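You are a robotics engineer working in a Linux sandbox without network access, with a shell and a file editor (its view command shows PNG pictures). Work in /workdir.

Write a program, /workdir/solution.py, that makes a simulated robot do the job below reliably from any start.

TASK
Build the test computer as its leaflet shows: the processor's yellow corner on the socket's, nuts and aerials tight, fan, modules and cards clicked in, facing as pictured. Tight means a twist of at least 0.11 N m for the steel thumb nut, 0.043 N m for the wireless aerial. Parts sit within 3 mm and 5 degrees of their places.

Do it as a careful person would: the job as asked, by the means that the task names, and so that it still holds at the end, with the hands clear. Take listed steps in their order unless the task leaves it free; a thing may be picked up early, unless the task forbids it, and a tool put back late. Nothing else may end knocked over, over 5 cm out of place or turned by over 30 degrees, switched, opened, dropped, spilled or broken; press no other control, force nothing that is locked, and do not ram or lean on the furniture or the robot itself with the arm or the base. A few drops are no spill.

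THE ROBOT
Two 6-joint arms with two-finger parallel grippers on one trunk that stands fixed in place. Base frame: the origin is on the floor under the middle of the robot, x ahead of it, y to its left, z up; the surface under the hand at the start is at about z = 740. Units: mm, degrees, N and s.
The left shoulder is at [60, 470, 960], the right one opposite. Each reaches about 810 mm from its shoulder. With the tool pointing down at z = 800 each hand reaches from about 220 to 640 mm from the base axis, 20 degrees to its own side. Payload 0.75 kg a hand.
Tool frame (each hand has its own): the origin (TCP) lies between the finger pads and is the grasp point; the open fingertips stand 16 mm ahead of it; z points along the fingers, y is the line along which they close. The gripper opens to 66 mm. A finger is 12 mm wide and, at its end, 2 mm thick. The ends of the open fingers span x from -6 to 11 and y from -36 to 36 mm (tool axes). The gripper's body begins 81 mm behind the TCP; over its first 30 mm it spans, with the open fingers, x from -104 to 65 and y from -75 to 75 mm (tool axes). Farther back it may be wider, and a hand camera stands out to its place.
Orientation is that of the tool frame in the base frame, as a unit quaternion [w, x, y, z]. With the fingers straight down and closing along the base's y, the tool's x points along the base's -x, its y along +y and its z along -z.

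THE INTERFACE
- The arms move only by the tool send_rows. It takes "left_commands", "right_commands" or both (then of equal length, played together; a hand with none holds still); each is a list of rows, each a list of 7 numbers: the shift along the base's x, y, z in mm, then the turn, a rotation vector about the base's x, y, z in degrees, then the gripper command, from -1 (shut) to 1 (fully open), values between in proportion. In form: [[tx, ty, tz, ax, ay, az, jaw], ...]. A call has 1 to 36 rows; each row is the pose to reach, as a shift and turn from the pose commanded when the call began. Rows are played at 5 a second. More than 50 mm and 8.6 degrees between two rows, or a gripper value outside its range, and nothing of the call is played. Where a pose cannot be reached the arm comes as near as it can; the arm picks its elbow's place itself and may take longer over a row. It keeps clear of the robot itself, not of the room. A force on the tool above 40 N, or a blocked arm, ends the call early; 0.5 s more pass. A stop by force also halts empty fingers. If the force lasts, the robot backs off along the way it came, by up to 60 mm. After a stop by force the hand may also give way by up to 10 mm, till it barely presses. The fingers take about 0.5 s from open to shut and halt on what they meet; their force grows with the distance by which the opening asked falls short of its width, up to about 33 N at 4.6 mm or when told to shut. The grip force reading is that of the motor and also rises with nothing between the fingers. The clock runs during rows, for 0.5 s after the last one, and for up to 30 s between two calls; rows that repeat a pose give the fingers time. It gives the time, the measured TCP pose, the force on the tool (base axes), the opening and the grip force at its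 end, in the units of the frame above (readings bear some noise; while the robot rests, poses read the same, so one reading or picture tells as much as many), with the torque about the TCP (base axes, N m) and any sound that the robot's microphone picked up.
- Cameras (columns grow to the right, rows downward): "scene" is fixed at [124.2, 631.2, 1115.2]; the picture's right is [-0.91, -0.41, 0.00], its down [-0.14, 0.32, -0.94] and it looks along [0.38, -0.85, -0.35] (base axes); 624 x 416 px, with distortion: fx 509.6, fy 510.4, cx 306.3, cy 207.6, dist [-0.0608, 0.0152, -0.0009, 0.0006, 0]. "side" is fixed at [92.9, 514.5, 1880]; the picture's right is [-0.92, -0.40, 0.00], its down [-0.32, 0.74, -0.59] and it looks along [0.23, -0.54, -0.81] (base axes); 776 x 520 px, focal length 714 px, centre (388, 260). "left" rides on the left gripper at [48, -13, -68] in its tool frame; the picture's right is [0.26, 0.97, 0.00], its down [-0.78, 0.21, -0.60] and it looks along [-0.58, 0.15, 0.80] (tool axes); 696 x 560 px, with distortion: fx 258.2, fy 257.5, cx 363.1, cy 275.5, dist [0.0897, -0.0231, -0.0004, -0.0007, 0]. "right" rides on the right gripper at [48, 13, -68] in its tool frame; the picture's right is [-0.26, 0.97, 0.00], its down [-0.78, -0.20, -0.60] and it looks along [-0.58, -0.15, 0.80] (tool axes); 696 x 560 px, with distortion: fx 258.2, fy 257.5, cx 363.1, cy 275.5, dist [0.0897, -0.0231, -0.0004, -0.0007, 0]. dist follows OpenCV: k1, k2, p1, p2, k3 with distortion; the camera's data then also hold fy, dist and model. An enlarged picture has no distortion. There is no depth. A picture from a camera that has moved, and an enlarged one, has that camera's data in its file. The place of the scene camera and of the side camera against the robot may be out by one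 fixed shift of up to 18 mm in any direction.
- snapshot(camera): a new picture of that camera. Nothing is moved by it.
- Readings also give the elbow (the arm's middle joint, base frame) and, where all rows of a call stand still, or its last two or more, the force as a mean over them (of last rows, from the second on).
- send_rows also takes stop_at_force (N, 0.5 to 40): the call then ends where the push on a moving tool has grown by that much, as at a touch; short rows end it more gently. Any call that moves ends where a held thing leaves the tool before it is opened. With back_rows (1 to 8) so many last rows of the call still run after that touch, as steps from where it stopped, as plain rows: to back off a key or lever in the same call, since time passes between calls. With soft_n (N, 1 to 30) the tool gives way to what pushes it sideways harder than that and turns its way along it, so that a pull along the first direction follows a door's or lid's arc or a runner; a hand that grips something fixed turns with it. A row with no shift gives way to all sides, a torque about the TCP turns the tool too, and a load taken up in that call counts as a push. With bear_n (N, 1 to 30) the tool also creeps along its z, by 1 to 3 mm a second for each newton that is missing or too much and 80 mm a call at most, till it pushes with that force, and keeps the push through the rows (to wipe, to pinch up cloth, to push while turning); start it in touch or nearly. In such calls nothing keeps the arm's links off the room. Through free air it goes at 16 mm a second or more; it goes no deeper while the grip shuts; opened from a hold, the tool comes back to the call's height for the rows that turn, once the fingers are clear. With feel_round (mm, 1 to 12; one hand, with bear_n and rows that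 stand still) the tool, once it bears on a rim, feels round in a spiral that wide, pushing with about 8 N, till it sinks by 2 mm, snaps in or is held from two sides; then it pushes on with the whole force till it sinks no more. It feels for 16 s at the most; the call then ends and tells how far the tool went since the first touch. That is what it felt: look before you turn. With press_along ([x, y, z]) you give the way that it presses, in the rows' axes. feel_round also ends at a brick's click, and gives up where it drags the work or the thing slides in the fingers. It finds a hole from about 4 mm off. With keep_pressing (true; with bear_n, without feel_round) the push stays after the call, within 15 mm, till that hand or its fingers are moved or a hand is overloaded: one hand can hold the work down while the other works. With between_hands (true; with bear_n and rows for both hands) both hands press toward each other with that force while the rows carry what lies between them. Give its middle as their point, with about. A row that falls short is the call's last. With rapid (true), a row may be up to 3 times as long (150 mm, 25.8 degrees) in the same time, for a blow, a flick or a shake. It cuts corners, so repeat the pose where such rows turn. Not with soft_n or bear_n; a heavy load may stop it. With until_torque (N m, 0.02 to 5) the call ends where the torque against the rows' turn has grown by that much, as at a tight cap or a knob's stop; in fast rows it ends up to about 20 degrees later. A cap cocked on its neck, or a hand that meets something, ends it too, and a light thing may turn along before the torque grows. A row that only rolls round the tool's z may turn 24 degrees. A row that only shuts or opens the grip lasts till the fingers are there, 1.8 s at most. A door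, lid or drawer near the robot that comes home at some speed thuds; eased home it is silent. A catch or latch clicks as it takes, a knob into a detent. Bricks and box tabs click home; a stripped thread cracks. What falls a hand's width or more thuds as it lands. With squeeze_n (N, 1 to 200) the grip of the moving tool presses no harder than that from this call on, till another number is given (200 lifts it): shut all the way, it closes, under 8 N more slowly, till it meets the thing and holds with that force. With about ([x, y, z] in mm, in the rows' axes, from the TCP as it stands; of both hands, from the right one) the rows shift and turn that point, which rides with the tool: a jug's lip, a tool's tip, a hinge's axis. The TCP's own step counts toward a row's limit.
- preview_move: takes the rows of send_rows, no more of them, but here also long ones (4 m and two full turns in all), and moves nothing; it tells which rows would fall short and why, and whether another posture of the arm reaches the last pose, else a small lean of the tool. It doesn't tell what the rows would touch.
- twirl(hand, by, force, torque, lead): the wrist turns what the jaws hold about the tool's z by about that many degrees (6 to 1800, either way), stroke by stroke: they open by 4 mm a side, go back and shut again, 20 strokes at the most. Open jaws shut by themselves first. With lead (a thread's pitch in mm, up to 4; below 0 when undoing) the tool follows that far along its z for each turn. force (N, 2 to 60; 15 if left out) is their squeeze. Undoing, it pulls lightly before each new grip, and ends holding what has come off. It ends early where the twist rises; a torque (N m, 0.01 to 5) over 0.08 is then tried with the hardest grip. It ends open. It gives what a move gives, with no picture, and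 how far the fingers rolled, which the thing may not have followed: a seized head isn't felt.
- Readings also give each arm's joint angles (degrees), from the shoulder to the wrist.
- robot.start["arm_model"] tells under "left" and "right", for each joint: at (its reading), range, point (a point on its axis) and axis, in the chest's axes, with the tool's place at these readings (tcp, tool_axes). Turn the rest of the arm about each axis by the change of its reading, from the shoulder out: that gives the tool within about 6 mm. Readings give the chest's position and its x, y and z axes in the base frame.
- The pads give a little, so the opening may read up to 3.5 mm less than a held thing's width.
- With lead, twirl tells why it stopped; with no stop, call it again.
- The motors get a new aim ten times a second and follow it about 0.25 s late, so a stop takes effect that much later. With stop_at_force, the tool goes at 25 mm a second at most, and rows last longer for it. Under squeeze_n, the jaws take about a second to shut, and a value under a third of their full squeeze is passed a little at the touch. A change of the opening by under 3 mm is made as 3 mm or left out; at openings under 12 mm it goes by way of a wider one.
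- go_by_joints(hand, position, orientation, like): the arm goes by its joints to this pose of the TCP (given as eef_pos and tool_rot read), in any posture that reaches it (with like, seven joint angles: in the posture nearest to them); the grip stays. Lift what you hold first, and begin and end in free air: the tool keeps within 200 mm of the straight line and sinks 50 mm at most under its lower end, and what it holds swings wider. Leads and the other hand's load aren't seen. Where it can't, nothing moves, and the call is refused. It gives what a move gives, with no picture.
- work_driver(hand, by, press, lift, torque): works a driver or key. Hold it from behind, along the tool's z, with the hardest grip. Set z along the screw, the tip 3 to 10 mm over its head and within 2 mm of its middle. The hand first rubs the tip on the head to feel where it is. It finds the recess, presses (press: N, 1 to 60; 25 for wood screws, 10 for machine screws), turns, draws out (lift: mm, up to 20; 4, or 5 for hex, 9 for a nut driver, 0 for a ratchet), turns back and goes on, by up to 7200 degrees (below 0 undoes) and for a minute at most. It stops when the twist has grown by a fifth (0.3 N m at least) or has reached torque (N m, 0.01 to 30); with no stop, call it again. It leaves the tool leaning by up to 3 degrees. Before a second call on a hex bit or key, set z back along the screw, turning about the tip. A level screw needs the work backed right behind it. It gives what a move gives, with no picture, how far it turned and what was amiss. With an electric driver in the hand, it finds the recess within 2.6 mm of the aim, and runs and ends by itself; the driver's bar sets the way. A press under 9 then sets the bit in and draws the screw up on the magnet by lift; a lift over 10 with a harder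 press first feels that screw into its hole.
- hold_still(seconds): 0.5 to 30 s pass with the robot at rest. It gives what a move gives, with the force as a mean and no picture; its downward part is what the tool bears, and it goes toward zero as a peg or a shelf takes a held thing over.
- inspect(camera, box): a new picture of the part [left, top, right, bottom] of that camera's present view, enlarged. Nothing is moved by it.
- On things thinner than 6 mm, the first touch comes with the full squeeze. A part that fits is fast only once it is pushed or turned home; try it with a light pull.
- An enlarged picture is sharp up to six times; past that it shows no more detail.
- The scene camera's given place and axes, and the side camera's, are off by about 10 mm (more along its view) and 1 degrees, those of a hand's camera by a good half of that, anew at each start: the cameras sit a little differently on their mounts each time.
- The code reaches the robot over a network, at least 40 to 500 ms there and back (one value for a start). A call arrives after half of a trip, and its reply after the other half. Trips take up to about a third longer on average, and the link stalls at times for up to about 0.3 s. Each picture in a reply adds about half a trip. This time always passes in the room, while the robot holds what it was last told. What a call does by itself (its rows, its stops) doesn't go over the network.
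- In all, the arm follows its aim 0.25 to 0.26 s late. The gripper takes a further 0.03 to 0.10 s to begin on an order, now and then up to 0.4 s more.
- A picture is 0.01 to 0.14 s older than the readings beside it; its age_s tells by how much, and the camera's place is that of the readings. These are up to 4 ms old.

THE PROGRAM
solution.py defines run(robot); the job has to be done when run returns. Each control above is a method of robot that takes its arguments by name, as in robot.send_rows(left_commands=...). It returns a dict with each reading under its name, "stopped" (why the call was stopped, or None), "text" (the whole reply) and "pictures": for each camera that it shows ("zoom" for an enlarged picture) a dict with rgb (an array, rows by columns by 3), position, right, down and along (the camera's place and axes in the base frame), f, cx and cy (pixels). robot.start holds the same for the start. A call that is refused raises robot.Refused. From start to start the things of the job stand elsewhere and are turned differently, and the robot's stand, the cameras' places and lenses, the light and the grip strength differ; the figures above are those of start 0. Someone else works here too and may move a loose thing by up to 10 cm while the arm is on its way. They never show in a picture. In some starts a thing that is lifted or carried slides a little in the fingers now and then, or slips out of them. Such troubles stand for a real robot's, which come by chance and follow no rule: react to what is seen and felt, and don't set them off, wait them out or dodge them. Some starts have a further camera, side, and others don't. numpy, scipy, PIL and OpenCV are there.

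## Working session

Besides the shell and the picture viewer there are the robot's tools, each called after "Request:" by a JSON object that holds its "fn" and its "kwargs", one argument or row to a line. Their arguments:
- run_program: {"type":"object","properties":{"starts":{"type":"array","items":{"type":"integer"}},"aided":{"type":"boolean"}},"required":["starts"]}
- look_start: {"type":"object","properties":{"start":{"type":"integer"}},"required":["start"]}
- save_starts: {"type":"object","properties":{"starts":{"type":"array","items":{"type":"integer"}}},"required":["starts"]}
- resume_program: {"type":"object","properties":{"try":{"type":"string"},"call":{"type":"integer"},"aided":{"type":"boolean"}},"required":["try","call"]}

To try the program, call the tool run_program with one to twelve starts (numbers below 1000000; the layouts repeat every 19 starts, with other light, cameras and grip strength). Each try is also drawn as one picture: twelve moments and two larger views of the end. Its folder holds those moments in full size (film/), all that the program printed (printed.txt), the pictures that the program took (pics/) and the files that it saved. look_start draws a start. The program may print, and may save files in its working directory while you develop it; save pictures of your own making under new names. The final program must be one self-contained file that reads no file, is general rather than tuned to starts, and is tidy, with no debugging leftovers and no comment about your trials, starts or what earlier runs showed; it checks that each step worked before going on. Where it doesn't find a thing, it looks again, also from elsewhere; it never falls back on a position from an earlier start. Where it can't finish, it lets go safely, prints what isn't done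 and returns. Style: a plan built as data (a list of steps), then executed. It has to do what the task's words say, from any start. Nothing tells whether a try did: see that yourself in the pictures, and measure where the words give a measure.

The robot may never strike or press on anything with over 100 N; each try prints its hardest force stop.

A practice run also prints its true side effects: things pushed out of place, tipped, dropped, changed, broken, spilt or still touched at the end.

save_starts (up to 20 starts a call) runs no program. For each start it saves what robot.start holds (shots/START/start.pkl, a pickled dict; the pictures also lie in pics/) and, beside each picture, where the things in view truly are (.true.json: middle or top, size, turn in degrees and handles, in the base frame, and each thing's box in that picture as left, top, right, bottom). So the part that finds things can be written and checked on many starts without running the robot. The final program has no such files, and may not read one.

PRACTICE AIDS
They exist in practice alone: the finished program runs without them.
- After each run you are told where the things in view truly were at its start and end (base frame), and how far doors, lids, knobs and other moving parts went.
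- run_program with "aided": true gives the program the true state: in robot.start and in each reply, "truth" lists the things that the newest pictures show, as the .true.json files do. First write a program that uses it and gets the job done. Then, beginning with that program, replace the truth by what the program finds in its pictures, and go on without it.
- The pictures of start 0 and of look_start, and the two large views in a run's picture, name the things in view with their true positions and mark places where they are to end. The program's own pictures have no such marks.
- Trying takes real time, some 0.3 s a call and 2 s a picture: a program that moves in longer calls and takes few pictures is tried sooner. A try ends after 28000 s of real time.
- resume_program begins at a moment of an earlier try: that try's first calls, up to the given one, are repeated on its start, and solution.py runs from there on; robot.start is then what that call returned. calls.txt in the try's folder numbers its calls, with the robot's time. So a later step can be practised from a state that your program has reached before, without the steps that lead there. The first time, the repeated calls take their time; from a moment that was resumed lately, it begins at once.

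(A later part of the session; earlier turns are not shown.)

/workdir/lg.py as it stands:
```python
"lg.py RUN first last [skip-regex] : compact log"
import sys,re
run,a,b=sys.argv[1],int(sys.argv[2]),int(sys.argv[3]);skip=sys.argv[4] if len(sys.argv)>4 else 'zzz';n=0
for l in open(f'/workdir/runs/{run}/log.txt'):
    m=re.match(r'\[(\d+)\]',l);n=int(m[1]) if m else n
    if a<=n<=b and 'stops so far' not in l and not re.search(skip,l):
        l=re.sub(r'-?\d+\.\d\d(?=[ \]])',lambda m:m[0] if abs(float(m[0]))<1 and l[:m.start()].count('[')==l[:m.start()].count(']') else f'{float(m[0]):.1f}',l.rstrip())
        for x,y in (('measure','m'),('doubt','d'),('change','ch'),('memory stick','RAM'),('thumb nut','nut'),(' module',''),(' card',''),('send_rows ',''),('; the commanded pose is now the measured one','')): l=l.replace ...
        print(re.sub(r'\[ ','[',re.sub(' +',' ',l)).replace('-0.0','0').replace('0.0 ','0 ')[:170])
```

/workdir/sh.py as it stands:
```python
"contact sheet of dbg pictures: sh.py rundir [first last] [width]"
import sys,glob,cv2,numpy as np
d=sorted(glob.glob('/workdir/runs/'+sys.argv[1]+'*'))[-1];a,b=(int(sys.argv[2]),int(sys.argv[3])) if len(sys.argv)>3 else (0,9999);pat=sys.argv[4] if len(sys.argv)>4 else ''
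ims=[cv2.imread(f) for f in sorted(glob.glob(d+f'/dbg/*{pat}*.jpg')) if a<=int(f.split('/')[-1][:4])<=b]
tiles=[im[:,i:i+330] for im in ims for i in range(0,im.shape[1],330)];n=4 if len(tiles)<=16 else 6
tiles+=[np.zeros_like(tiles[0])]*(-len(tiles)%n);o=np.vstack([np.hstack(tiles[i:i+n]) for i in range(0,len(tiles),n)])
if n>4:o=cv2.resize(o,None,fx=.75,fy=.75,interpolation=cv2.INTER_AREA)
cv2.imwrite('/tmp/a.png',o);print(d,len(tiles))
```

View /tmp/a.png

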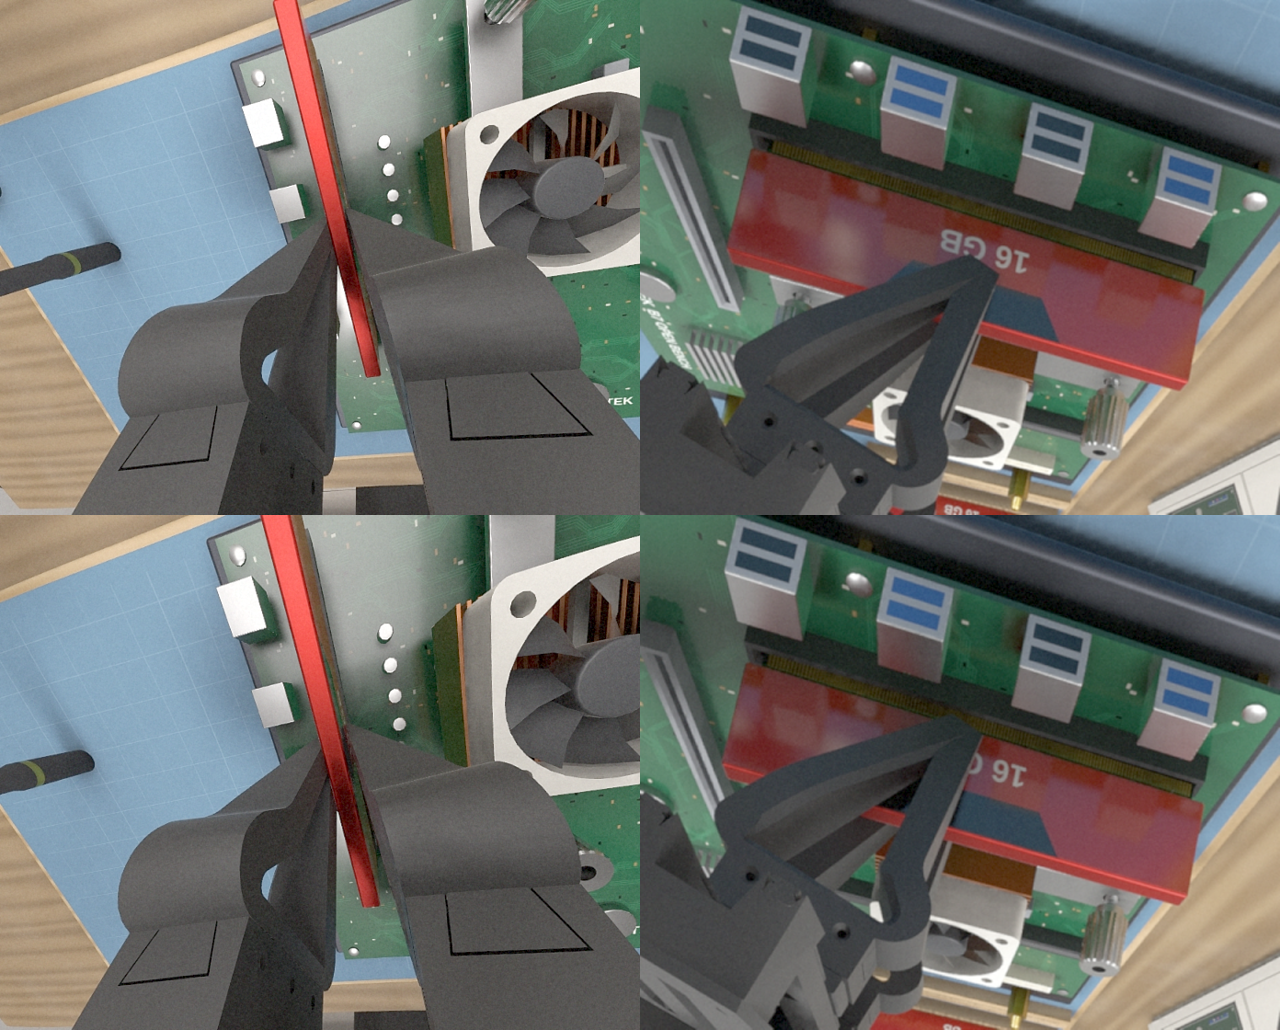

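```bash
cd /workdir; ./py lg.py 037_start0 1020 1250 'land|shut|stopped|press (3|18)' | cut -c1-125 | paste - - ; echo; ./py lg.py 037_start0 1395 1600 'land|shut|stopped|press (3|18)' | cut -c1-125 | paste - -; ./py sh.py 037_start0 77 102
```

```text
[1022] m orange sup 0.59 gap 7.8 ch [0.5 0 -1.1 0.3 -0.4 0.3] d [0.15, 0.7]	[1023] press 4 4N [0.9 0.9 5.6]
[1024] press 4 8N [1. 1. 5.4]	[1025] press 4 12N [1.1 1. 5.3]
[1026] press 4 16N [1.1 1. 5.2]	[1027] press 4 10N [0.8 1.1 5.4]
[1032] m orange sup 0.62 gap 7.8 ch [-0.6 0 1.3 0.3 0.4 -0.1] d [0.15, 0.7]	[1048] m orange sup 0.65 gap 7.8 ch [0.3 0 0.1 -0.4 0 0.2] d [0.15, 0.7]
[1049] press 4 4N [-0.5 1.1 4.2]	[1050] press 4 8N [-0.1 1. 3.5]
[1051] press 4 12N [-0.5 1.1 -0.9]	[1052] press 4 7N [-0.6 1.1 -1. ]
[1058] seat orange 0.70 [-0.6 1.3 0 -0. -0.1 0.2]	[1058] STEP 8 yellow clicked in sim 1766s
[1064] find yellow 0.38 [91.3 -352.3 19.9] tilt 80.9 moved 4.4 175 twins [0.4 0.3]	[1064] plan yellow right put down 0.4s 9.0 R:put down R:set in
[1074] take yellow right tilt 41 open 66 sup 0.53 refit [0.8 -0.6 0 -0.3 0.2 0.1] gap 52.6/54.0 miss [0.2 -0.5 0.7 0 -0.2 -0.	!! yellow clicked in: the yellow has slipped from the right hand
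[1118] find yellow 0.55 [91.9 -360.7 12.3] tilt 74.4 moved 1.2 1 twins [0.6 0.5]	[1118] plan yellow right put down 0.4s 9.9 R:put down R:set in
[1129] take yellow right tilt 35 open 66 sup 0.70 refit [-0.1 -0.1 0.1 0.3 0.7 0.1] gap 52.8/54.0 miss [0.3 -0.2 0 -0.1 -0.1 	[1132] m yellow sup 0.71 gap 52.8 ch [-0.4 0.1 0.5 -0.3 2.1 -0.2] d [0.7]
[1132] plan yellow right put down 0.3s 7.8 R:put down R:set in	[1132] set_in right tilt 37.80000000000001
[1135] m yellow sup 0.74 gap 52.8 ch [0.2 0.1 -0.6 0.3 -0.3 0.3] d [0.7]	[1151] m yellow sup 0.78 gap 52.8 ch [0.3 -0.2 -0.1 -0.3 -0.1 -0.2] d [0.7]
[1154] m yellow sup 0.79 gap 52.8 ch [0.1 0.1 0.3 0 0 0.1 ] d [0.7]	[1165] m yellow sup 0.76 gap 52.8 ch [-0.1 0 -0.1 0.3 0 0.0] d [0.7]
[1168] m yellow sup 0.80 gap 52.8 ch [-0.2 0 0.2 -0.6 0 -0.2] d [0.7]	[1180] m yellow sup 0.76 gap 52.8 ch [0.5 0.1 -0.3 0.7 0.1 0.3] d [0.7]
[1183] m yellow sup 0.79 gap 52.8 ch [0 -0.1 0 -0.3 0.1 -0.1] d [0.7]	[1194] m yellow sup 0.77 gap 52.8 ch [-0.2 0.2 -0.1 0.4 0 0.1 ] d [0.7]
!! yellow clicked in: the yellow does not go in	[1195] plan yellow right put down 1.7s 17.9 R:put down L:hand over R:set in
[1199] m yellow sup 0.84 gap 52.8 ch [-0.6 -0.3 0.8 -0.6 -0.3 -0.5] d [0.7]	[1212] find yellow 0.60 [-59.6 271.2 19.0] tilt 89.6 moved 1.3 180 twins [0.6 0.5]
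[1212] plan yellow left hand over 0.4s 7.3 L:hand over R:set in	[1223] take yellow left tilt 2 open 66 sup 0.75 refit [-0.2 0 0.2 1.1 -1.8 -0.1] gap 52.8/54.0 miss [0.5 0.1 0 -0.1 -0.2 -0.1
[1226] m yellow sup 0.68 gap 52.8 ch [0.4 0.5 -1.4 -0.6 -1.0 -0.4] d [0.7]	[1226] plan yellow left hand over 0.4s 6.3 L:hand over R:set in
[1233] m yellow sup 0.70 gap 52.8 ch [-0.5 -0.6 1.3 0.1 5.0 0.1] d [0.15, 0.1]	[1241] take yellow right tilt 40 open 24 sup 0.83 refit [0.4 -1.9 -1.4 -4.8 -0.6 -0.6] gap 12.9/14.0 miss [0.5 0.6 0.2 0.1 -0
[1245] m yellow sup 0.64 gap 12.9 ch [-0.1 0.5 0.8 -1.0 -0.2 0.4] d [0.7]	[1245] plan yellow right set in 0.0s 0.0
[1245] set_in right tilt 1.0	

[1395] press 4 10N [0.4 3.3 -0.3]	[1401] seat graphics 0.62 [0.3 0.7 0.2 0.1 -0.3 -0.2]
[1401] STEP 10 sound clicked in sim 2330s	[1407] find sound 0.58 [-124.4 -249.0 40.6] tilt 0.1 moved 1.2 0 twins [0.6 0.4 0.4 0.3]
[1407] plan sound right set in 0.0s 1.4	[1417] take sound right tilt 0 open 29 sup 0.69 refit [0.1 -0.2 -0.2 0 -0.1 -0.3] gap 7.9/9.0 miss [0.7 0.1 -0.4 -0.2 -0.2 -0
[1420] m sound sup 0.64 gap 7.9 ch [0.2 -0.1 -0.4 -1.0 -0.6 -0.1] d [0.7]	[1420] plan sound right set in 0.0s 1.3
[1420] set_in right tilt 1.3000000000000114	!! sound clicked in: the sound has slipped from the right hand
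[1457] coarse sound 0.24	[1463] find sound 0.36 [-128.8 76.7 25.4] tilt 107.1 moved 11.2 180 twins [0.3 0.3 0.3 0.4]
[1463] plan sound right hand over 0.4s 29.2 R:hand over L:set in	[1477] take sound right tilt 18 open 64 sup 0.52 refit [1.1 0.5 1.6 0.3 -0.7 0.4] gap 43.9/44.0 miss [2.7 -0.2 0.8 0.3 -0.1 -
[1480] m sound sup 0.41 gap 43.9 ch [0.3 -0.2 -2.2 1.1 0.1 -2.7] d [0.7]	[1480] plan sound right hand over 0.4s 10.1 R:hand over L:set in
[1488] m sound sup 0.42 gap 43.8 ch [-1.6 -0.1 1.9 3.5 -1.1 0.3 ] d [0.7, 0.7]	[1500] take sound left tilt 78 open 19 sup 0.78 refit [1.1 -0.5 2.5 -7.5 -2.5 -1.3] gap 7.9/9.0 miss [-0.1 -0. -0.6 -0.1 0.3 
[1504] m sound sup 0.68 gap 7.8 ch [0.5 -0.1 -1.3 -0.6 -0.1 -0.7] d [0.7]	[1504] plan sound left set in 0.0s 2.2
[1504] set_in left tilt 19.69999999999999	[1512] m sound sup 0.60 gap 7.8 ch [0.3 0.4 0.8 0.4 0.5 0.5] d [0.7, 0.1]
[1527] m sound sup 0.59 gap 7.8 ch [0.1 -0.2 0.5 0.4 0.1 0.1] d [0.7, 0.1]	[1528] press 4 4N [-1.3 -0.4 5.4]
[1529] press 4 8N [-1.3 1. 4.8]	[1530] press 4 12N [-1.2 1.1 4.7]
[1531] press 4 16N [-1.5 1.9 4.3]	[1532] press 4 20N [-0.9 4.6 0.1]
[1533] press 4 12N [-0.7 3.7 -0.1]	[1539] seat sound 0.66 [-0.7 -0.5 1.7 -3.8 0.5 -0.6]
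[1546] find sound 0.30 [-99.1 76.7 58.3] tilt 3.6 moved 2.4 4 twins [0.3 0.2 0.2 0.2]	!! sound clicked in: the sound does not sit in its place
[1554] find sound 0.30 [-99.3 76.9 58.0] tilt 3.6 moved 0.4 0 twins [0.3 0.2 0.2 0.2]	[1558] find sound 0.33 [-99.4 77.0 57.7] tilt 3.7 moved 0.4 0 twins [0.3 0.3 0.3 0.2]
[1558] plan sound right set in 0.0s 2.5	[1577] take sound right tilt 4 open 20 sup 0.77 refit [-0.1 -0.2 0.1 0 0 0.1] gap 7.8/9.0 miss [-0.1 -0.6 0.3 -0.1 0.2 0]
[1580] m sound sup 0.65 gap 7.8 ch [1.0 -0.2 -1.6 -0.1 0.1 0.1] d [0.7]	[1580] plan sound right set in 0.0s 1.1
[1580] set_in right tilt 0.19999999999998863	[1586] m sound sup 0.56 gap 7.8 ch [-0.9 0.2 2.6 0.2 -0.2 -0.1] d [0.7, 0.7]
[1596] m sound sup 0.63 gap 7.9 ch [0.5 -0.2 -1.0 -1.2 0 0.1] d [0.7, 0.7]	[1597] press 4 4N [-1.2 -0.8 5.1]
[1598] press 4 8N [-1.3 -0.8 4.8]	[1599] press 4 12N [-1.2 -0.5 3.7]
[1600] press 4 16N [-1.8 -1. 0.4]	
/workdir/runs/037_start0 8
```

View /tmp/a.png

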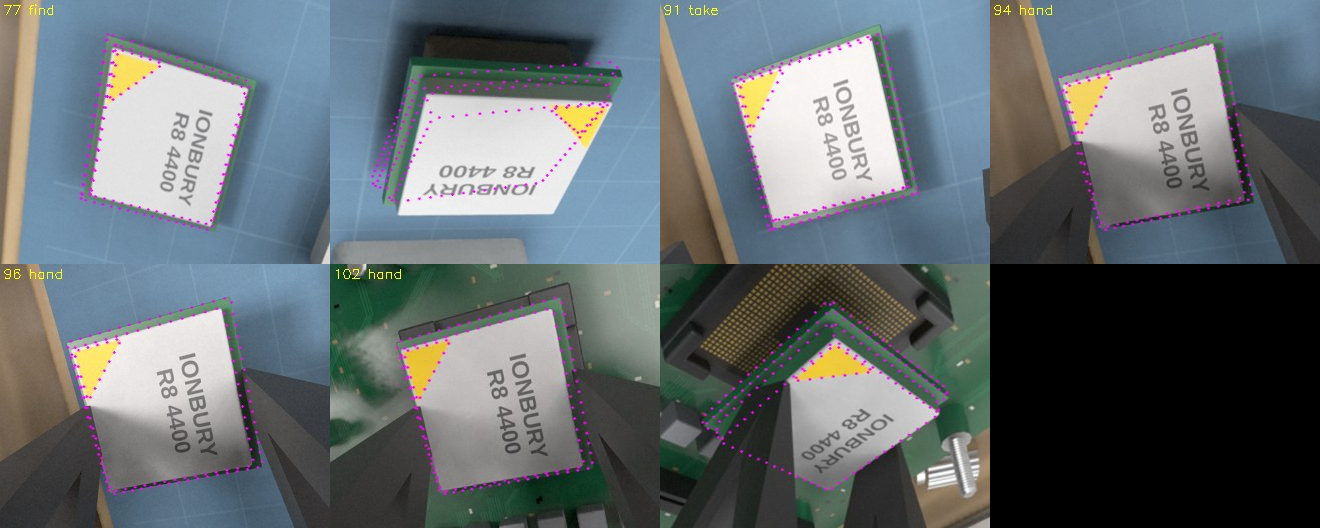

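```bash
cd /workdir; cat src/i_search.py src/h_sight.py
```

```text
from h_sight import *


# ---------------------------------------------------------------- finding the parts

# Log of red and of blue over green, log brightness against the mat, and log roughness: means, then spreads.
BACKDROP = np.array([(-0.31, 0.20, 0.0, -3.9, 0.05, 0.04, 0.22, 0.5), (-0.38, 0.25, -0.45, -3.5, 0.09, 0.06, 0.3, 0.6),
                     (0.15, -0.25, -0.06, -3.9, 0.06, 0.05, 0.2, 0.4), (0.19, -0.30, -0.5, -3.4, 0.07, 0.08, 0.3, 0.5)])
MATERIALS = {"copper": (0.43, -0.37, -0.6, -1.9, 0.16, 0.15, 0.55, 0.8),
             "dark": (-0.03, 0.03, -0.85, -2.9, 0.1, 0.09, 0.42, 0.75),
             "steel": (0, -0.02, 0.05, -2.3, 0.11, 0.1, 0.45, 0.6),
             "white": (0, 0, 0.5, -2.9, 0.07, 0.06, 0.3, 0.85),
             "red": (1.04, -0.05, -1.1, -2.7, 0.38, 0.17, 0.45, 0.7),
             "orange": (0.46, -0.58, 0, -3.1, 0.12, 0.22, 0.3, 0.65),
             "yellow": (0.08, -1.23, 0.4, -3.1, 0.07, 0.33, 0.35, 0.85),
             "blue": (-0.6, 0.53, -0.5, -3.2, 0.22, 0.08, 0.35, 0.6),
             "lime": (-0.58, -0.55, 0.5, -2.6, 0.13, 0.22, 0.3, 0.6),
             "gold": (0.04, -0.5, -0.2, -2.0, 0.07, 0.2, 0.35, 0.5),
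             "green": (-0.55, -0.11, -0.6, -2.9, 0.16, 0.12, 0.4, 0.8)}
NAMES = list(MATERIALS)


def mat_colour(views):
    x, y = np.meshgrid(np.arange(-150, 125, 12), np.r_[-335:-150:12, 160:340:12])
    points, colours = np.c_[x.ravel(), y.ravel(), np.full(x.size, MAT)], []
    for view in views:
        pixels = view.project(points)
        colours.append(sample(view.smooth, pixels)[view.shows(pixels) & (norm(points - view.camera[:3, 3], axis=1) < 400)])
    return np.median(np.vstack(colours), 0)


def likeness(view):
    """For every second pixel and each material, how likely the pixel shows it; below zero where nothing is seen."""
    if view.materials is None:
        shade = np.log(view.smooth[::2, ::2] + 8) - np.log(view.mat + 8)
        raw = np.log(view.rgb[..., 1] + np.float32(8))
        rough = cv2.GaussianBlur(np.abs(raw - cv2.GaussianBlur(raw, (0, 0), 1.2)), (0, 0), 1.5)[::2, ::2]
        traits = np.dstack([shade[..., 0] - shade[..., 1] - 0.29, shade[..., 2] - shade[..., 1] + 0.19, shade[..., 1],
                            np.log(rough + 0.01)]).astype(np.float32)
        chances = np.dstack([(1 + (((traits - row[:4]) / row[4:]) ** 2).sum(2) / 8) ** -6 / row[4:].prod()
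                             for row in np.vstack([list(MATERIALS.values()), BACKDROP]).astype(np.float32)])
        own, rest = chances[..., :len(NAMES)], chances[..., len(NAMES):].sum(2, keepdims=True)
        view.materials = (own / (0.75 * own + 0.25 * own.sum(2, keepdims=True) + rest + 0.5)).astype(np.float16)
        view.materials[view.free[::2, ::2] < 0.5] = -1
        view.materials[[0, -1]] = view.materials[:, [0, -1]] = -1
    return view.materials


def nearest_views(views, point, count):
    """The views that show a point best."""
    around = point + 12 * np.vstack([np.eye(3), -np.eye(3)])
    worth = [view.shows(view.project(around)).mean() ** 2 * view.focal[0] / norm(view.camera[:3, 3] - point)
             * (unit(view.camera[:3, 3] - point)[2] + 0.6) for view in views]
    return [views[index] for index in np.argsort(worth)[::-1][:count] if worth[index] > 0.3 * max(worth)]


class Search:
    """Looks for parts in some views of a stretch of the table, apart from the things that are known."""

    def __init__(self, views, known, veiled, low=(-215, -470), high=(260, 470)):
        self.views, self.known, self.strokes = views, list(known), {}
        self.veils = {view: (likeness(view)[..., 0] >= 0).astype(np.float32) for view in views}
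        for shape, frame, share in veiled:
            self.veil(shape, frame, share)
        self.grid = np.stack(np.meshgrid(*[np.arange(a, b, 5.0) for a, b in zip(low, high)], [8, 20, 34, 52],
                                         indexing="ij"), -1)
        self.cells = {view: self.cells_of(view, self.grid) for view in views}
        self.nearness = {view: (250 / norm(self.grid - view.camera[:3, 3], axis=-1).astype(np.float32)) ** 4 for view in views}

    def veil(self, shape, frame, share=0.0):
        """Lets the colours count only by a share where a thing shows."""
        for view, veil in self.veils.items():
            local = carry(inverse(view.camera) @ frame, shape.skin)
            local = local[local[:, 2] > 0.35 * norm(local, axis=1)]
            if len(local) > 2:
                hull = cv2.convexHull((view.pixels(local) / 2).astype(np.int32))
                np.minimum(veil, cv2.fillConvexPoly(np.ones_like(veil), hull, share), out=veil)

    def take(self, shape, frame):
        self.known.append((shape, frame))
        self.veil(shape, frame)

    def cells_of(self, view, points):
        height, width = self.veils[view].shape
        columns, rows = np.moveaxis((view.project(points) / 2 + 0.5).astype(np.int32), -1, 0)
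        return np.clip(rows, 0, height - 1) * width + np.clip(columns, 0, width - 1)

    def materials(self, view, cells, which):
        """How likely some cells of a view show some materials, and which of the cells count."""
        share = self.veils[view].ravel()[cells]
        return likeness(view).reshape(-1, len(NAMES))[cells, which] * share, share > 0

    def colour_score(self, shape, frames, views, count):
        """How well the colours in the views suit a shape at each of many poses, from 0 to 1."""
        some = np.nonzero(shape.colours != "")[0]
        some = some[pick_some(count, len(some))]
        which = [NAMES.index(colour) for colour in shape.colours[some]]
        turned = np.swapaxes(frames[:, :3, :3], 1, 2)
        points, normals = shape.points[some] @ turned + frames[:, None, :3, 3], shape.normals[some] @ turned
        total, weights = 0, np.full(len(frames), 1e-9)
        for view in views:
            values, seen = self.materials(view, self.cells_of(view, points), which)
            weight = np.maximum((unit(view.camera[:3, 3] - points) * normals).sum(2), 0) * np.where(seen, 1, 0.25)
            total, weights = total + (weight * np.where(seen, values, 0.15)).sum(1), weights + weight.sum(1)
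        return total / weights

    def edge_score(self, shape, frames, views, count):
        """How well the edges in the views suit a shape at each of many poses, from 0 to 1."""
        lines = np.vstack([shape.edges] + [line for line, _ in shape.flanks] * 2)
        radii = np.concatenate([np.zeros(len(shape.edges))] + [side * radii for side in (-1, 1) for _, radii in shape.flanks])
        some = pick_some(count, len(lines))
        points, along, one, other = lines[some].transpose(1, 0, 2)[:, None] @ np.swapaxes(frames[:, :3, :3], 1, 2)
        total, weights = 0, np.full(len(frames), 1e-9)
        for view in views:
            if view not in self.strokes:
                scale = view.focal[0] / norm(view.camera[:3, 3] - frames[0, :3, 3])
                self.strokes[view] = view.strokes(int(np.clip(scale, 2, 5))).astype(np.float16)
            ray = view.camera[:3, 3] - points - frames[:, None, :3, 3]
            spots = points + frames[:, None, :3, 3] + radii[some, None] * unit(np.cross(along, ray))
            pixels = view.project(spots)
            weight = (np.maximum((one * ray).sum(2), (other * ray).sum(2)) > 0) | (radii[some] != 0)
            values = stroke_scores(self.strokes[view], pixels, view.project(spots + along) - pixels)
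            total = total + (weight * np.where(view.shows(pixels), values, 0.2)).sum(1)
            weights = weights + weight.sum(1)
        return total / weights

    def rest_score(self, shape, frames):
        """Near 1 for poses in which a shape neither floats nor stands in the table or in known things."""
        points = carry_balls(frames, shape.feet)[..., :3]
        gap = points[..., 2].copy()
        for other, frame in self.known:
            local = carry(inverse(frame), points)
            near = ((local > other.low - 10) & (local < other.high + 10)).all(-1)
            gap[near] = np.minimum(gap[near], depth_in(other.solids, local[near]).min(1))
        return 1 / (1 + np.maximum(np.abs(gap.min(1)) - 1.2, 0) / 9)

    def score(self, shape, frames, views, count=70):
        sharp = [view.sharpest(carry(frames[0], shape.middle)) for view in views]
        return (self.colour_score(shape, frames, views, count) * (0.1 + self.edge_score(shape, frames, sharp, count))
                * self.rest_score(shape, frames))

    def spots(self, kind, count):
        """The places where a kind's colour shows most."""
        votes, weights = 0, 0.3
        for view in self.views:
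            values, seen = self.materials(view, self.cells[view], NAMES.index(kind.colour))
            votes, weights = votes + seen * self.nearness[view] * values, weights + seen * self.nearness[view]
        votes = cv2.GaussianBlur((votes / weights).astype(np.float32), (0, 0), 0.7 if kind.round else 1.3)
        spots, least = [], 0.3 * votes.max()
        while len(spots) < count and votes.max() > least:
            spots.append(self.grid[np.unravel_index(votes.argmax(), votes.shape)])
            votes[norm(self.grid[..., :2] - spots[-1][:2], axis=-1) < 18 + 0.15 * kind.shape.radius] = 0
        return spots

    def improve(self, shape, frame, views, spread, rounds):
        """Draws poses about one, again and again about the best of them; gives the last score and pose."""
        about, random = pose(-shape.middle), np.random.default_rng(0)
        frame, spread = frame @ inverse(about), np.array(spread, float)
        for _ in range(rounds):
            steps = random.normal(size=(70, 6)) * spread
            tried = np.tile(frame, (len(steps), 1, 1))
            tried[:, :3, 3] += steps[:, :3]
            tried[:, :3, :3] = Rotation.from_rotvec(steps[:, 3:], degrees=True).as_matrix() @ frame[:3, :3]
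            worth = self.score(shape, tried @ about, views)
            best = steps[np.argsort(-worth)[:8]]
            frame, spread = nudged(frame, best.mean(0)), 0.4 * spread + 0.6 * best.std(0)
        return self.score(shape, (frame @ about)[None], views, 400)[0], frame @ about

    def guesses(self, kind, spot):
        """For each way that a part may rest, the pose about a spot that suits the colours best, with its score."""
        shape, views = kind.shape, nearest_views(self.views, spot, 4)
        for up in kind.rests if views else []:
            on_end = up in UP and kind.round
            turns = [rz(yaw) @ turn(90 * np.cross(up, UP[0])) for yaw in ([0] if on_end else range(0, 360, 12))]
            height, reach = np.abs(up) @ (shape.high - shape.middle), 2 if on_end else 0.2 * shape.radius
            levels = (PCB + 1, SLOT_TOP + 2, 19) if (np.abs(spot[:2]) < (120, 145)).all() else (1, MAT + 1)
            frames = np.array([pose((spot[0] + x, spot[1] + y, level + height), rotation) @ pose(-shape.middle)
                               for rotation in turns for level in levels for x, y in ((0, 0), *(reach * CORNERS))])
            scores = self.colour_score(shape, frames, views, 60)
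            yield scores.max(), (frames[scores.argmax()], views, (reach, reach, 5, 0, 0, 8))

    def weigh(self, kind, frame, spreads):
        """Fits a part's edges from a pose on; gives how sure the result is, and its pose."""
        shape = kind.shape
        views = nearest_views(self.views, carry(frame, shape.middle), 5)
        others = [(other.solids, place) for other, place in self.known
                  if norm(carry(place, other.middle) - frame[:3, 3]) < other.radius + shape.radius + 40]
        sharp = [view.sharpest(carry(frame, shape.middle)) for view in views]
        frame, support = fit(shape, frame, sharp, spreads, (frame, trust(4, 6)), others)
        colours = self.colour_score(shape, frame[None], views, 600)[0] * (1 if len(views) > 1 else 0.4)
        return support * colours ** 0.7 * self.rest_score(shape, frame[None])[0] ** 2, frame

    def tumbled(self, shape, frame, count):
        """The best of many poses near one that are turned in any way."""
        middle = carry(frame, shape.middle)
        frames = np.tile(pose(middle), (7000, 1, 1))
        frames[1:, :3, 3] += np.random.default_rng(0).normal(size=(len(frames) - 1, 3)) * 2.8
        frames[:, :3, :3] = Rotation.random(len(frames), random_state=1).as_matrix()
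        frames = frames @ pose(-shape.middle)
        return list(frames[np.argsort(-self.score(shape, frames, nearest_views(self.views, middle, 3), 45))[:count]])

    def find(self, kind, hints=()):
        """How sure the likeliest pose of a part of some kind is, and that pose."""
        def best(found, count):
            return [one for _, one in sorted(found, key=lambda one: -one[0])[:count]]
        shape = kind.shape
        guesses = [guess for spot in self.spots(kind, 8) for guess in self.guesses(kind, spot)]
        level = [self.improve(shape, *guess, 5) for guess in best(guesses, 9)]
        level += [(1, hint) for hint in hints]
        leaning = [self.improve(shape, frame, nearest_views(self.views, carry(frame, shape.middle), 4),
                                (5, 5, 4, 14, 14, 7), 7) for frame in best(level, 4)]
        fitted = [self.weigh(kind, frame, (2.5, 1.5, 1, 0.7)) for frame in best(level, 2) + best(leaning, 3)]
        fitted += [self.weigh(kind, frame, (1, 0.7)) for frame in [*kind.holders, *hints]]
        if shape.radius < 20:
            for _ in range(2):
                fitted += [self.weigh(kind, frame, (2, 1.2, 0.7)) for start in best(fitted, 1)
                           for frame in self.tumbled(shape, start, 14)]
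        return max((self.weigh(kind, frame @ twin, (1.5, 1, 0.7, 0.5)) for frame in best(fitted, 1) for twin in kind.twins),
                   key=lambda found: found[0], default=(0, None))
from g_hand import *


# ---------------------------------------------------------------- finding the fingers and the mainboard

def eye_in_tool(pictures, nominal, gap):
    """The pose of a hand's camera in its tool frame, from where its pictures show the fingers."""
    views, fingers = [View(picture, nominal) for picture in pictures], Fingers(gap)
    steps = np.arange(-16.5, 17, 1.5)
    shifts = np.stack(np.meshgrid(steps, steps, steps), -1).reshape(-1, 3)
    points, along = fingers.points[::2], fingers.along[::2]
    strokes = np.mean([view.strokes(4) for view in views], 0)
    pixels = views[0].project(points + shifts[:, None])
    scores = stroke_scores(strokes, pixels, views[0].project(points + along) - views[0].project(points))
    seen = ((pixels > 0) & (pixels < views[0].size)).all(-1)
    fits = [fit(fingers, pose(shifts[index]), views, (1.2, 0.7, 0.4, 0.2, 0.15), (np.eye(4), trust(7, 0.5)))
            for index in np.argsort(-(scores * seen).sum(1) / (seen.sum(1) + 10))[:3]]
    frame, support = max(fits, key=lambda found: found[1])
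    return inverse(frame) @ nominal, support


def green_patch(view, level):
    """Middle and turn of the largest green patch at about a level, or None."""
    corner = view.camera[:2, 3] - 500
    x, y = np.meshgrid(corner[0] + np.arange(0, 1000, 4), corner[1] + np.arange(0, 1000, 4))
    pixels = view.project(np.stack([x, y, np.full_like(x, level)], -1))
    red, green, blue = sample(view.smooth, pixels).transpose(2, 0, 1)
    mask = (green > 1.08 * red + 3) & (green > 1.04 * blue + 2) & view.shows(pixels)
    mask = cv2.morphologyEx(mask.astype(np.uint8), cv2.MORPH_CLOSE, np.ones((7, 7)))
    outlines = cv2.findContours(cv2.morphologyEx(mask, cv2.MORPH_OPEN, np.ones((5, 5))), cv2.RETR_EXTERNAL,
                                cv2.CHAIN_APPROX_SIMPLE)[0]
    largest = max(outlines, key=cv2.contourArea, default=None)
    if largest is None or cv2.contourArea(largest) < 500:
        return None
    (u, v), _, angle = cv2.minAreaRect(largest)
    return corner + [4 * u, 4 * v], (angle + 45) % 90 - 45


def specks_in_sight(cameras):
    """How many specks lie near enough, and ahead of the fingers, for one or many poses of a hand's camera."""
    rays = SPECKS - cameras[..., None, :3, 3]
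    x, y, z = np.moveaxis(rays @ cameras[..., :3, :3], -1, 0)
    return ((np.abs(x) < 1.1 * z) & (np.abs(y + 0.35 * z) < 0.65 * z) & ((rays ** 2).sum(-1) < -520 * rays[..., 2])).sum(-1)


def specks_in(view, margin):
    """Pixels of the small bright marks on the level of the circuit board."""
    density = 2.5
    x, y = np.meshgrid(np.arange(-118 - margin, 118 + margin, 1 / density),
                       np.arange(-112 - margin, 142 + margin, 1 / density))
    plane = np.stack([x, y, np.full_like(x, PCB)], -1)
    pixels = view.project(plane).astype(np.float32)
    red = cv2.remap(view.smooth[..., 0], pixels, None, cv2.INTER_LINEAR)
    bump = cv2.GaussianBlur(red, (0, 0), 1.3) - cv2.GaussianBlur(red, (0, 0), 3.2)
    rows, columns = np.nonzero(((bump == cv2.dilate(bump, np.ones((9, 9)))) & (bump > 3.5))[8:-8, 8:-8])
    ray = plane[rows + 8, columns + 8] - view.camera[:3, 3]
    sharp = (ray ** 2).sum(1) < 2.2 * view.focal[0] * np.abs(ray[:, 2])
    sharp &= view.shows(pixels[rows + 8, columns + 8], 5)
    rows, columns = rows[sharp], columns[sharp]
    window = np.lib.stride_tricks.sliding_window_view(red, (17, 17))[rows, columns]
    down, right = np.mgrid[-8:9, -8:9]
    radius = np.hypot(down, right)
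    border = window[:, (radius > 6.5) & (radius < 8.3)]
    ground = np.median(border, 1)
    height = window[:, 8, 8] - ground
    alone = (np.percentile(np.abs(border - ground[:, None]), 88, axis=1) < 0.27 * height) & (height > 10)
    mass = np.maximum(window - (ground + 0.35 * height)[:, None, None], 0)[alone] * (radius < 6)
    shift = np.stack([(mass * right).sum((1, 2)), (mass * down).sum((1, 2)), np.zeros(len(mass))], 1)
    return view.project(plane[rows + 8, columns + 8][alone] + shift / mass.sum((1, 2))[:, None] / density)


def settle_on_specks(view, pixels, frame, belief, gates):
    """Fits the board's frame to the specks that lie within each gate in turn."""
    aim, pairs = frame, np.zeros(0, int)
    for gate in gates:
        expected, slopes = view.slopes(frame, SPECKS)
        scale = view.focal[0] / norm(carry(frame, SPECKS) - view.camera[:3, 3], axis=1)
        gap, nearest = cKDTree(pixels).query(expected)
        pairs = np.nonzero(gap < np.maximum(gate * scale, 0.9))[0]
        miss = pixels[nearest[pairs]] - expected[pairs]
        weight = np.repeat(1 / (np.maximum(0.2, 0.2 * gate * scale[pairs]) ** 2 + 0.5 * (miss ** 2).sum(1)), 2)
        slopes = slopes[pairs].reshape(-1, 6)
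        information = belief + slopes.T @ (slopes * weight[:, None])
        pull = belief @ offset(frame, aim) + slopes.T @ (weight * miss.ravel())
        frame = nudged(frame, np.linalg.solve(information, pull))
    return frame, len(pairs), information


def board_by_specks(view, shift, angle, tries=150):
    """Where the board seems to lie if the camera is out by about so much; None where too few specks agree."""
    pixels = specks_in(view, min(2.5 * shift, 120))
    if len(pixels) < 7:
        return None
    eye, random, best = view.camera[:3, 3], np.random.default_rng(0), (None, 0, None)
    rays = view.rays(pixels)
    for attempt in range(tries):
        wobble = random.normal(size=4) * min(1, attempt / 15)
        swing = turn(wobble[:3] * angle)
        tipped = rays @ swing.T
        lifted = eye + [0, 0, wobble[3] * min(shift, 12)]
        spots = (lifted + tipped * ((PCB - lifted[2]) / np.minimum(tipped[:, 2:], -0.05)))[:, :2]
        votes = (SPECKS[:, None, :2] - spots).reshape(-1, 2)
        votes = votes[norm(votes, axis=1) < 3 * shift + 4 * angle]
        if len(votes) < 7:
            continue
        slide = votes[cKDTree(votes).query_ball_point(votes, 1.8, return_length=True).argmax()]
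        camera = pose(lifted + np.r_[slide, 0], swing @ view.camera[:3, :3])
        result = settle_on_specks(view, pixels, view.camera @ inverse(camera), trust(20, 5),
                                  (2.5, 2.5, 2, 1.5, 1, 0.6, 0.4))
        best = max(best, result, key=lambda found: found[1])
        if best[1] >= max(9, min(0.5 * len(pixels), 22)):
            break
    return best if best[1] >= 9 else None
```

```bash
cd /workdir; cat src/c_view.py; sed -n 55,156p src/b_shape.py
```

```text
from b_shape import *


# ---------------------------------------------------------------- pictures and fitting

def sample(image, pixels):
    pixels = np.asarray(pixels, np.float32)
    flat = pixels.reshape(-1, 2)
    padded = np.resize(flat, (len(flat) // 256 + 1, 256, 2))
    values = cv2.remap(image, padded, None, cv2.INTER_LINEAR, borderMode=cv2.BORDER_REPLICATE)
    return values.reshape(-1, *image.shape[2:])[:len(flat)].reshape(*pixels.shape[:-1], *image.shape[2:])


def stroke_scores(strokes, pixels, tangents):
    """What View.strokes holds at some pixels, for edges that run along the tangents."""
    way = np.round(np.arctan2(tangents[..., 1], tangents[..., 0]) * 8 / np.pi).astype(int) % 8
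    columns, rows = np.moveaxis(np.clip(pixels + 0.5, 0, np.array(strokes.shape[:0:-1]) - 1).astype(int), -1, 0)
    return strokes[way, rows, columns]


class View:
    """A picture with its lens, the pose of its camera and the pixels that the fingers leave free."""

    def __init__(self, picture, camera):
        self.camera = camera
        self.rgb = picture["rgb"]
        self.focal = np.array([picture["f"], picture.get("fy", picture["f"])], float)
        self.centre = np.array([picture["cx"], picture["cy"]], float)
        self.lens = np.array(picture.get("dist", np.zeros(5)), float)
        self.size = np.array(self.rgb.shape[1::-1])
        self.free = np.ones(self.rgb.shape[:2], np.float32)
        self.smooth = cv2.GaussianBlur(self.rgb.astype(np.float32), (0, 0), 0.7)
        self.mat, self.materials, self.close, self.doubt = None, None, None, 0.05

    def pixels(self, local):
        """Pixels of points that are given in the camera's frame."""
        depth = np.maximum(local[..., 2], 1e-3)
        x, y = local[..., 0] / depth, local[..., 1] / depth
        if self.lens.any():
            k1, k2, p1, p2, k3 = self.lens
            r = np.minimum(x * x + y * y, 3.2)
            grow = 1 + r * (k1 + r * (k2 + r * k3))
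            x, y = (x * grow + 2 * p1 * x * y + p2 * (r + 2 * x * x), y * grow + p1 * (r + 2 * y * y) + 2 * p2 * x * y)
        return np.clip(np.stack([x, y], -1) * self.focal + self.centre, -1e4, 1e4)

    def project(self, points):
        return self.pixels(carry(inverse(self.camera), points))

    def rays(self, pixels):
        """Directions, in the world, in which pixels look."""
        flat = (np.asarray(pixels, float).reshape(-1, 2) - self.centre) / self.focal
        guess = flat.copy()
        for _ in range(12 if self.lens.any() else 0):
            guess += 0.9 * (flat - (self.pixels(np.c_[guess, np.ones(len(guess))]) - self.centre) / self.focal)
        return unit(np.c_[guess, np.ones(len(guess))]) @ self.camera[:3, :3].T

    def on_level(self, pixels, level):
        rays = self.rays(pixels)
        return self.camera[:3, 3] + rays * ((level - self.camera[2, 3]) / np.minimum(rays[:, 2], -1e-3))[:, None]

    def shows(self, pixels, border=3):
        inside = ((pixels >= border) & (pixels < self.size - 1 - border)).all(-1)
        return inside & (sample(self.free, pixels) > 0.9) if inside.any() else inside

    def sharpest(self, point):
        """The enlarged picture that goes with this one, if it shows a point; else this one."""
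        if self.close is None:
            return self
        return self.close if (np.abs(self.close.project(point) / self.close.size - 0.5) < 0.4).all() else self

    def strokes(self, reach):
        """For each of eight directions, how much of an edge runs that way within reach of each pixel."""
        shade = np.log(self.smooth + 12)
        right, down = cv2.Sobel(shade, -1, 1, 0, scale=1 / 8), cv2.Sobel(shade, -1, 0, 1, scale=1 / 8)
        rr, rd, dd = (right * right).mean(2), (right * down).mean(2), (down * down).mean(2)
        maps = []
        for angle in np.arange(8) * np.pi / 8:
            along = np.abs(rr * np.cos(angle) ** 2 + rd * np.sin(2 * angle) + dd * np.sin(angle) ** 2)
            rise = np.maximum(np.sqrt(np.abs(rr + dd - along)) - 1.5 * np.sqrt(along) - 0.005, 0).astype(np.float32)
            wide = cv2.dilate(rise / (rise + 0.03) * self.free, np.ones((2 * reach + 1, 2 * reach + 1)))
            maps.append(cv2.GaussianBlur(wide, (0, 0), 0.7 * reach))
        return np.stack(maps)

    def slopes(self, frame, points):
        """Pixels of a frame's points, and how they move as the frame is nudged."""
        to_camera = inverse(self.camera)
        lever = points @ frame[:3, :3].T
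        local = carry(to_camera, lever + frame[:3, 3])
        pixels = self.pixels(local)
        by_shift = np.stack([self.pixels(local + 0.01 * axis) - pixels for axis in to_camera[:3, :3].T], -1) / 0.01
        return pixels, np.concatenate([by_shift, np.radians(np.cross(lever[:, None], by_shift))], -1)


class Edges:
    """The steps in brightness or colour that lie across a shape's edges in one view."""

    def __init__(self, view, shape, frame, reach, others=()):
        eye = view.camera[:3, 3]
        points, along, rim = shape.outline(carry(inverse(frame), eye))
        world = carry(frame, points)
        pixels = view.project(world)
        tangent = view.project(world + 0.1 * along @ frame[:3, :3].T) - pixels
        scale = view.focal[0] / norm(world - eye, axis=1)
        keep = view.shows(pixels) & (norm(tangent, axis=1) > 0.025 * scale)
        for solids, place in others:
            if keep.any():
                back = inverse(place)
                keep[keep] = ~hides(solids, carry(back, eye), carry(back, world[keep]))
        self.view, self.points, self.rim, self.pixels = view, points[keep], rim[keep], pixels[keep]
        self.count = keep.sum()
        if not self.count:
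            return
        self.scale = np.median(scale[keep])
        tangent = unit(tangent[keep])
        self.normals = tangent[:, ::-1] * [1, -1]
        self.weights = self._uncrowded(tangent)
        span = np.ceil(np.clip(reach * self.scale, 2, 60)) + 2
        steps = np.arange(-span, span + 0.1, 0.5)
        line = self.pixels[:, None] + steps[:, None] * self.normals[:, None]
        wide = np.clip(0.3 * shape.spacing * self.scale, 0.7, 2.5)
        profile = sum(sample(view.smooth, line + side * wide * tangent[:, None]) for side in (-1, 0, 1)) / 3
        rise = np.sqrt(((profile[:, 3:] - profile[:, :-3]) ** 2).mean(2))
        before, here, after = rise[:, :-2], rise[:, 1:-1], rise[:, 2:]
        peak = (here > before) & (here >= after) & view.shows(line[:, 2:-3], 1)
        self.places = steps[2:-3] + 0.25 + 0.25 * (before - after) / np.minimum(before + after - 2 * here, -1e-6)
        contrast = np.maximum(here - 1.2, 0) / (2.5 + 0.03 * profile[:, 2:-3].mean(2))
        self.strength = peak * contrast / (1 + contrast)

    def _uncrowded(self, tangent):
        """Less weight for edges that run too close beside each other to be told apart."""
        weights = np.ones(self.count)
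        one, other = cKDTree(self.pixels).query_pairs(6, output_type="ndarray").T
        across = np.abs(((self.pixels[one] - self.pixels[other]) * self.normals[one]).sum(1))
        close = (across > 0.6) & (across < 3) & (np.abs((tangent[one] * tangent[other]).sum(1)) > 0.97)
        weights[one[close]] = weights[other[close]] = 0.25
        return weights

    def match(self, frame, spread):
        """For each edge point: the way to its likeliest step, that step's worth, and the point's slopes."""
        pixels, slopes = self.view.slopes(frame, self.points)
        way = self.places - ((pixels - self.pixels) * self.normals).sum(1, keepdims=True)
        worth = self.strength * np.exp(-0.5 * (way / max(spread * self.scale, 0.9)) ** 2)
        best = np.arange(self.count), worth.argmax(1)
        return way[best], worth[best], (slopes * self.normals[..., None]).sum(1)
        length = (across ** 2).sum(2)
        nearest = -(flat * across).sum(2) / length
        chord = half[rods, 0] ** 2 - ((flat + nearest[..., None] * across) ** 2).sum(2)
        chord = np.sign(chord) * np.sqrt(np.abs(chord) / length)
        enter[:, rods, 0], leave[:, rods, 0] = nearest - chord, nearest + chord
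    return (np.maximum(enter.max(2), 0) < np.minimum(leave.min(2), 1)).any(1)


class Shape:
    """Boxes and upright rods with flat marks on them, sampled along their edges and over their faces."""

    def __init__(self, solids, marks=(), spacing=2.5, rounding=0.0):
        self.solids = np.array([solid for solid, _ in solids])
        self.spacing, self.rounding = spacing, rounding
        self.low = (self.solids[:, :3] - self.solids[:, 3:6]).min(0)
        self.high = (self.solids[:, :3] + self.solids[:, 3:6]).max(0)
        self.middle, self.radius = (self.low + self.high) / 2, norm(self.high - self.low) / 2
        self.corners = np.array(list(itertools.product(*zip(self.low, self.high))))
        edges, faces, self.flanks = [], [], []
        for solid, colour in solids:
            (self._add_rod if solid[6] else self._add_box)(solid, colour, edges, faces)
        self.points = np.vstack([face[0] for face in faces])
        self.normals = np.vstack([np.broadcast_to(face[1], face[0].shape) for face in faces])
        self.colours = np.concatenate([[face[2] or ""] * len(face[0]) for face in faces]).astype("U8")
        for corners, normal, colour in marks:
            self._add_mark(corners, normal, colour, edges)
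        outside = depth_in(self.solids, self.points + 0.3 * self.normals).min(1) > 0
        self.points, self.normals, self.colours = self.points[outside], self.normals[outside], self.colours[outside]
        self.edges = np.vstack(edges)
        self.skin = np.vstack([self.points, self.edges[:, 0]])
        cells = np.unique((self.skin // 7).astype(int), axis=0, return_index=True)[1]
        self.balls = np.c_[self.skin[cells], np.full(len(cells), 4.5)]
        body = self.edges[depth_in(self.solids[[colour != "gold" for _, colour in solids]], self.edges[:, 0]).min(1) < 1, 0]
        self.feet = np.insert(body[pick_some(60, len(body))], 3, 0, axis=1)

    def _line(self, start, end, one, other):
        """Rows of point, direction and the normals of the two faces that meet there."""
        count = max(1, int(round(norm(end - start) / self.spacing)))
        points = start + np.outer((np.arange(count) + 0.5) / count, end - start)
        return np.stack(np.broadcast_arrays(points, unit(end - start), one, other), 1)

    def _spread(self, half):
        count = max(1, int(round(half / self.spacing)))
        return ((np.arange(count) + 0.5) / count * 2 - 1) * half

    def _add_box(self, solid, colour, edges, faces):
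        middle, half = solid[:3], solid[3:6]
        for axis in range(3):
            along, one, other = np.roll(np.eye(3), -axis, 0)
            for a, b in itertools.product((-1, 1), repeat=2):
                corner = middle + (a * one + b * other) * half
                edges.append(self._line(corner - along * half, corner + along * half, a * one, b * other))
            grid = np.array([u * one + v * other for u in self._spread(half @ one) for v in self._spread(half @ other)])
            faces += [(middle + side * along * half + grid, side * along, colour) for side in (-1, 1)]

    def _add_rod(self, solid, colour, edges, faces):
        middle, up = solid[:3], np.array([0, 0, 1.0])
        out = np.insert(unit(ring(0, 0, 2 * solid[3])), 2, 0, axis=1)
        for side, radius in ((-1, solid[6]), (1, solid[3])):
            end = middle + side * up * solid[5]
            edges.append(np.stack(np.broadcast_arrays(end + out * radius, np.cross(up, out), out, side * up), 1))
            faces.append((end + out[::3] * radius * 0.7, side * up, colour))
        levels = self._spread(solid[5])
        radii = np.interp(levels, (-solid[5], solid[5]), solid[[6, 3]])
        faces += [(middle + level * up + out[::2] * radius, out[::2], colour) for level, radius in zip(levels, radii)]
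        self.flanks.append((np.stack(np.broadcast_arrays(middle + levels[:, None] * up, up, up, up), 1), radii))

    def _add_mark(self, corners, normal, colour, edges):
        edges += [self._line(a, b, normal, normal) for a, b in zip(corners, np.roll(corners, -1, 0))]
        inward = np.cross(normal, np.roll(corners, -1, 0) - corners)
        inward *= np.sign((corners.mean(0) - corners[0]) @ inward[0])
        on_face = np.abs((self.points - corners[0]) @ normal) < 0.8
        within = (((self.points[:, None] - corners) * unit(inward)).sum(2) > -1).all(1)
        keep = ~(on_face & within)
        inner = corners.mean(0) + np.concatenate([(corners - corners.mean(0))[::1 + len(corners) // 8] * share
                                                  for share in (0.3, 0.6)])
        self.points = np.vstack([self.points[keep], inner])
        self.normals = np.vstack([self.normals[keep], np.broadcast_to(normal, inner.shape)])
        self.colours = np.concatenate([self.colours[keep], [colour or ""] * len(inner)])

    def outline(self, eye):
        """Points and directions of the edges that an eye sees, and which of them lie on the silhouette."""
        edges = [self.edges]
        for line, radii in self.flanks:
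            toward = (eye - line[0, 0]) * [1, 1, 0]
            share = radii[0] / max(norm(toward), radii[0] + 1e-3)
            for side in (-1, 1):
                out = unit(toward) * share + side * np.cross([0, 0, 1], unit(toward)) * np.sqrt(1 - share ** 2)
                edges.append(np.stack(np.broadcast_arrays(line[:, 0] + np.outer(radii, out), line[:, 1],
                                                          unit(toward), -unit(toward)), 1))
        points, along, one, other = np.vstack(edges).transpose(1, 0, 2)
        ray = unit(eye - points)
        facing = np.stack([(one * ray).sum(1), (other * ray).sum(1)])
        rim = facing.min(0) < 0.02
        seen = facing.max(0) > 0.03
        seen[seen] = ~hides(self.solids, eye, points[seen])
        if self.rounding:
            out = unit(np.cross(along, ray))
            out *= np.sign((out * (one + other)).sum(1, keepdims=True))
            corner = np.abs((one * other).sum(1, keepdims=True)) < 0.5
            points = points + corner * self.rounding * (np.where(rim[:, None], out, unit(one + other)) - one - other)
        return points[seen], along[seen], rim[seen]
```

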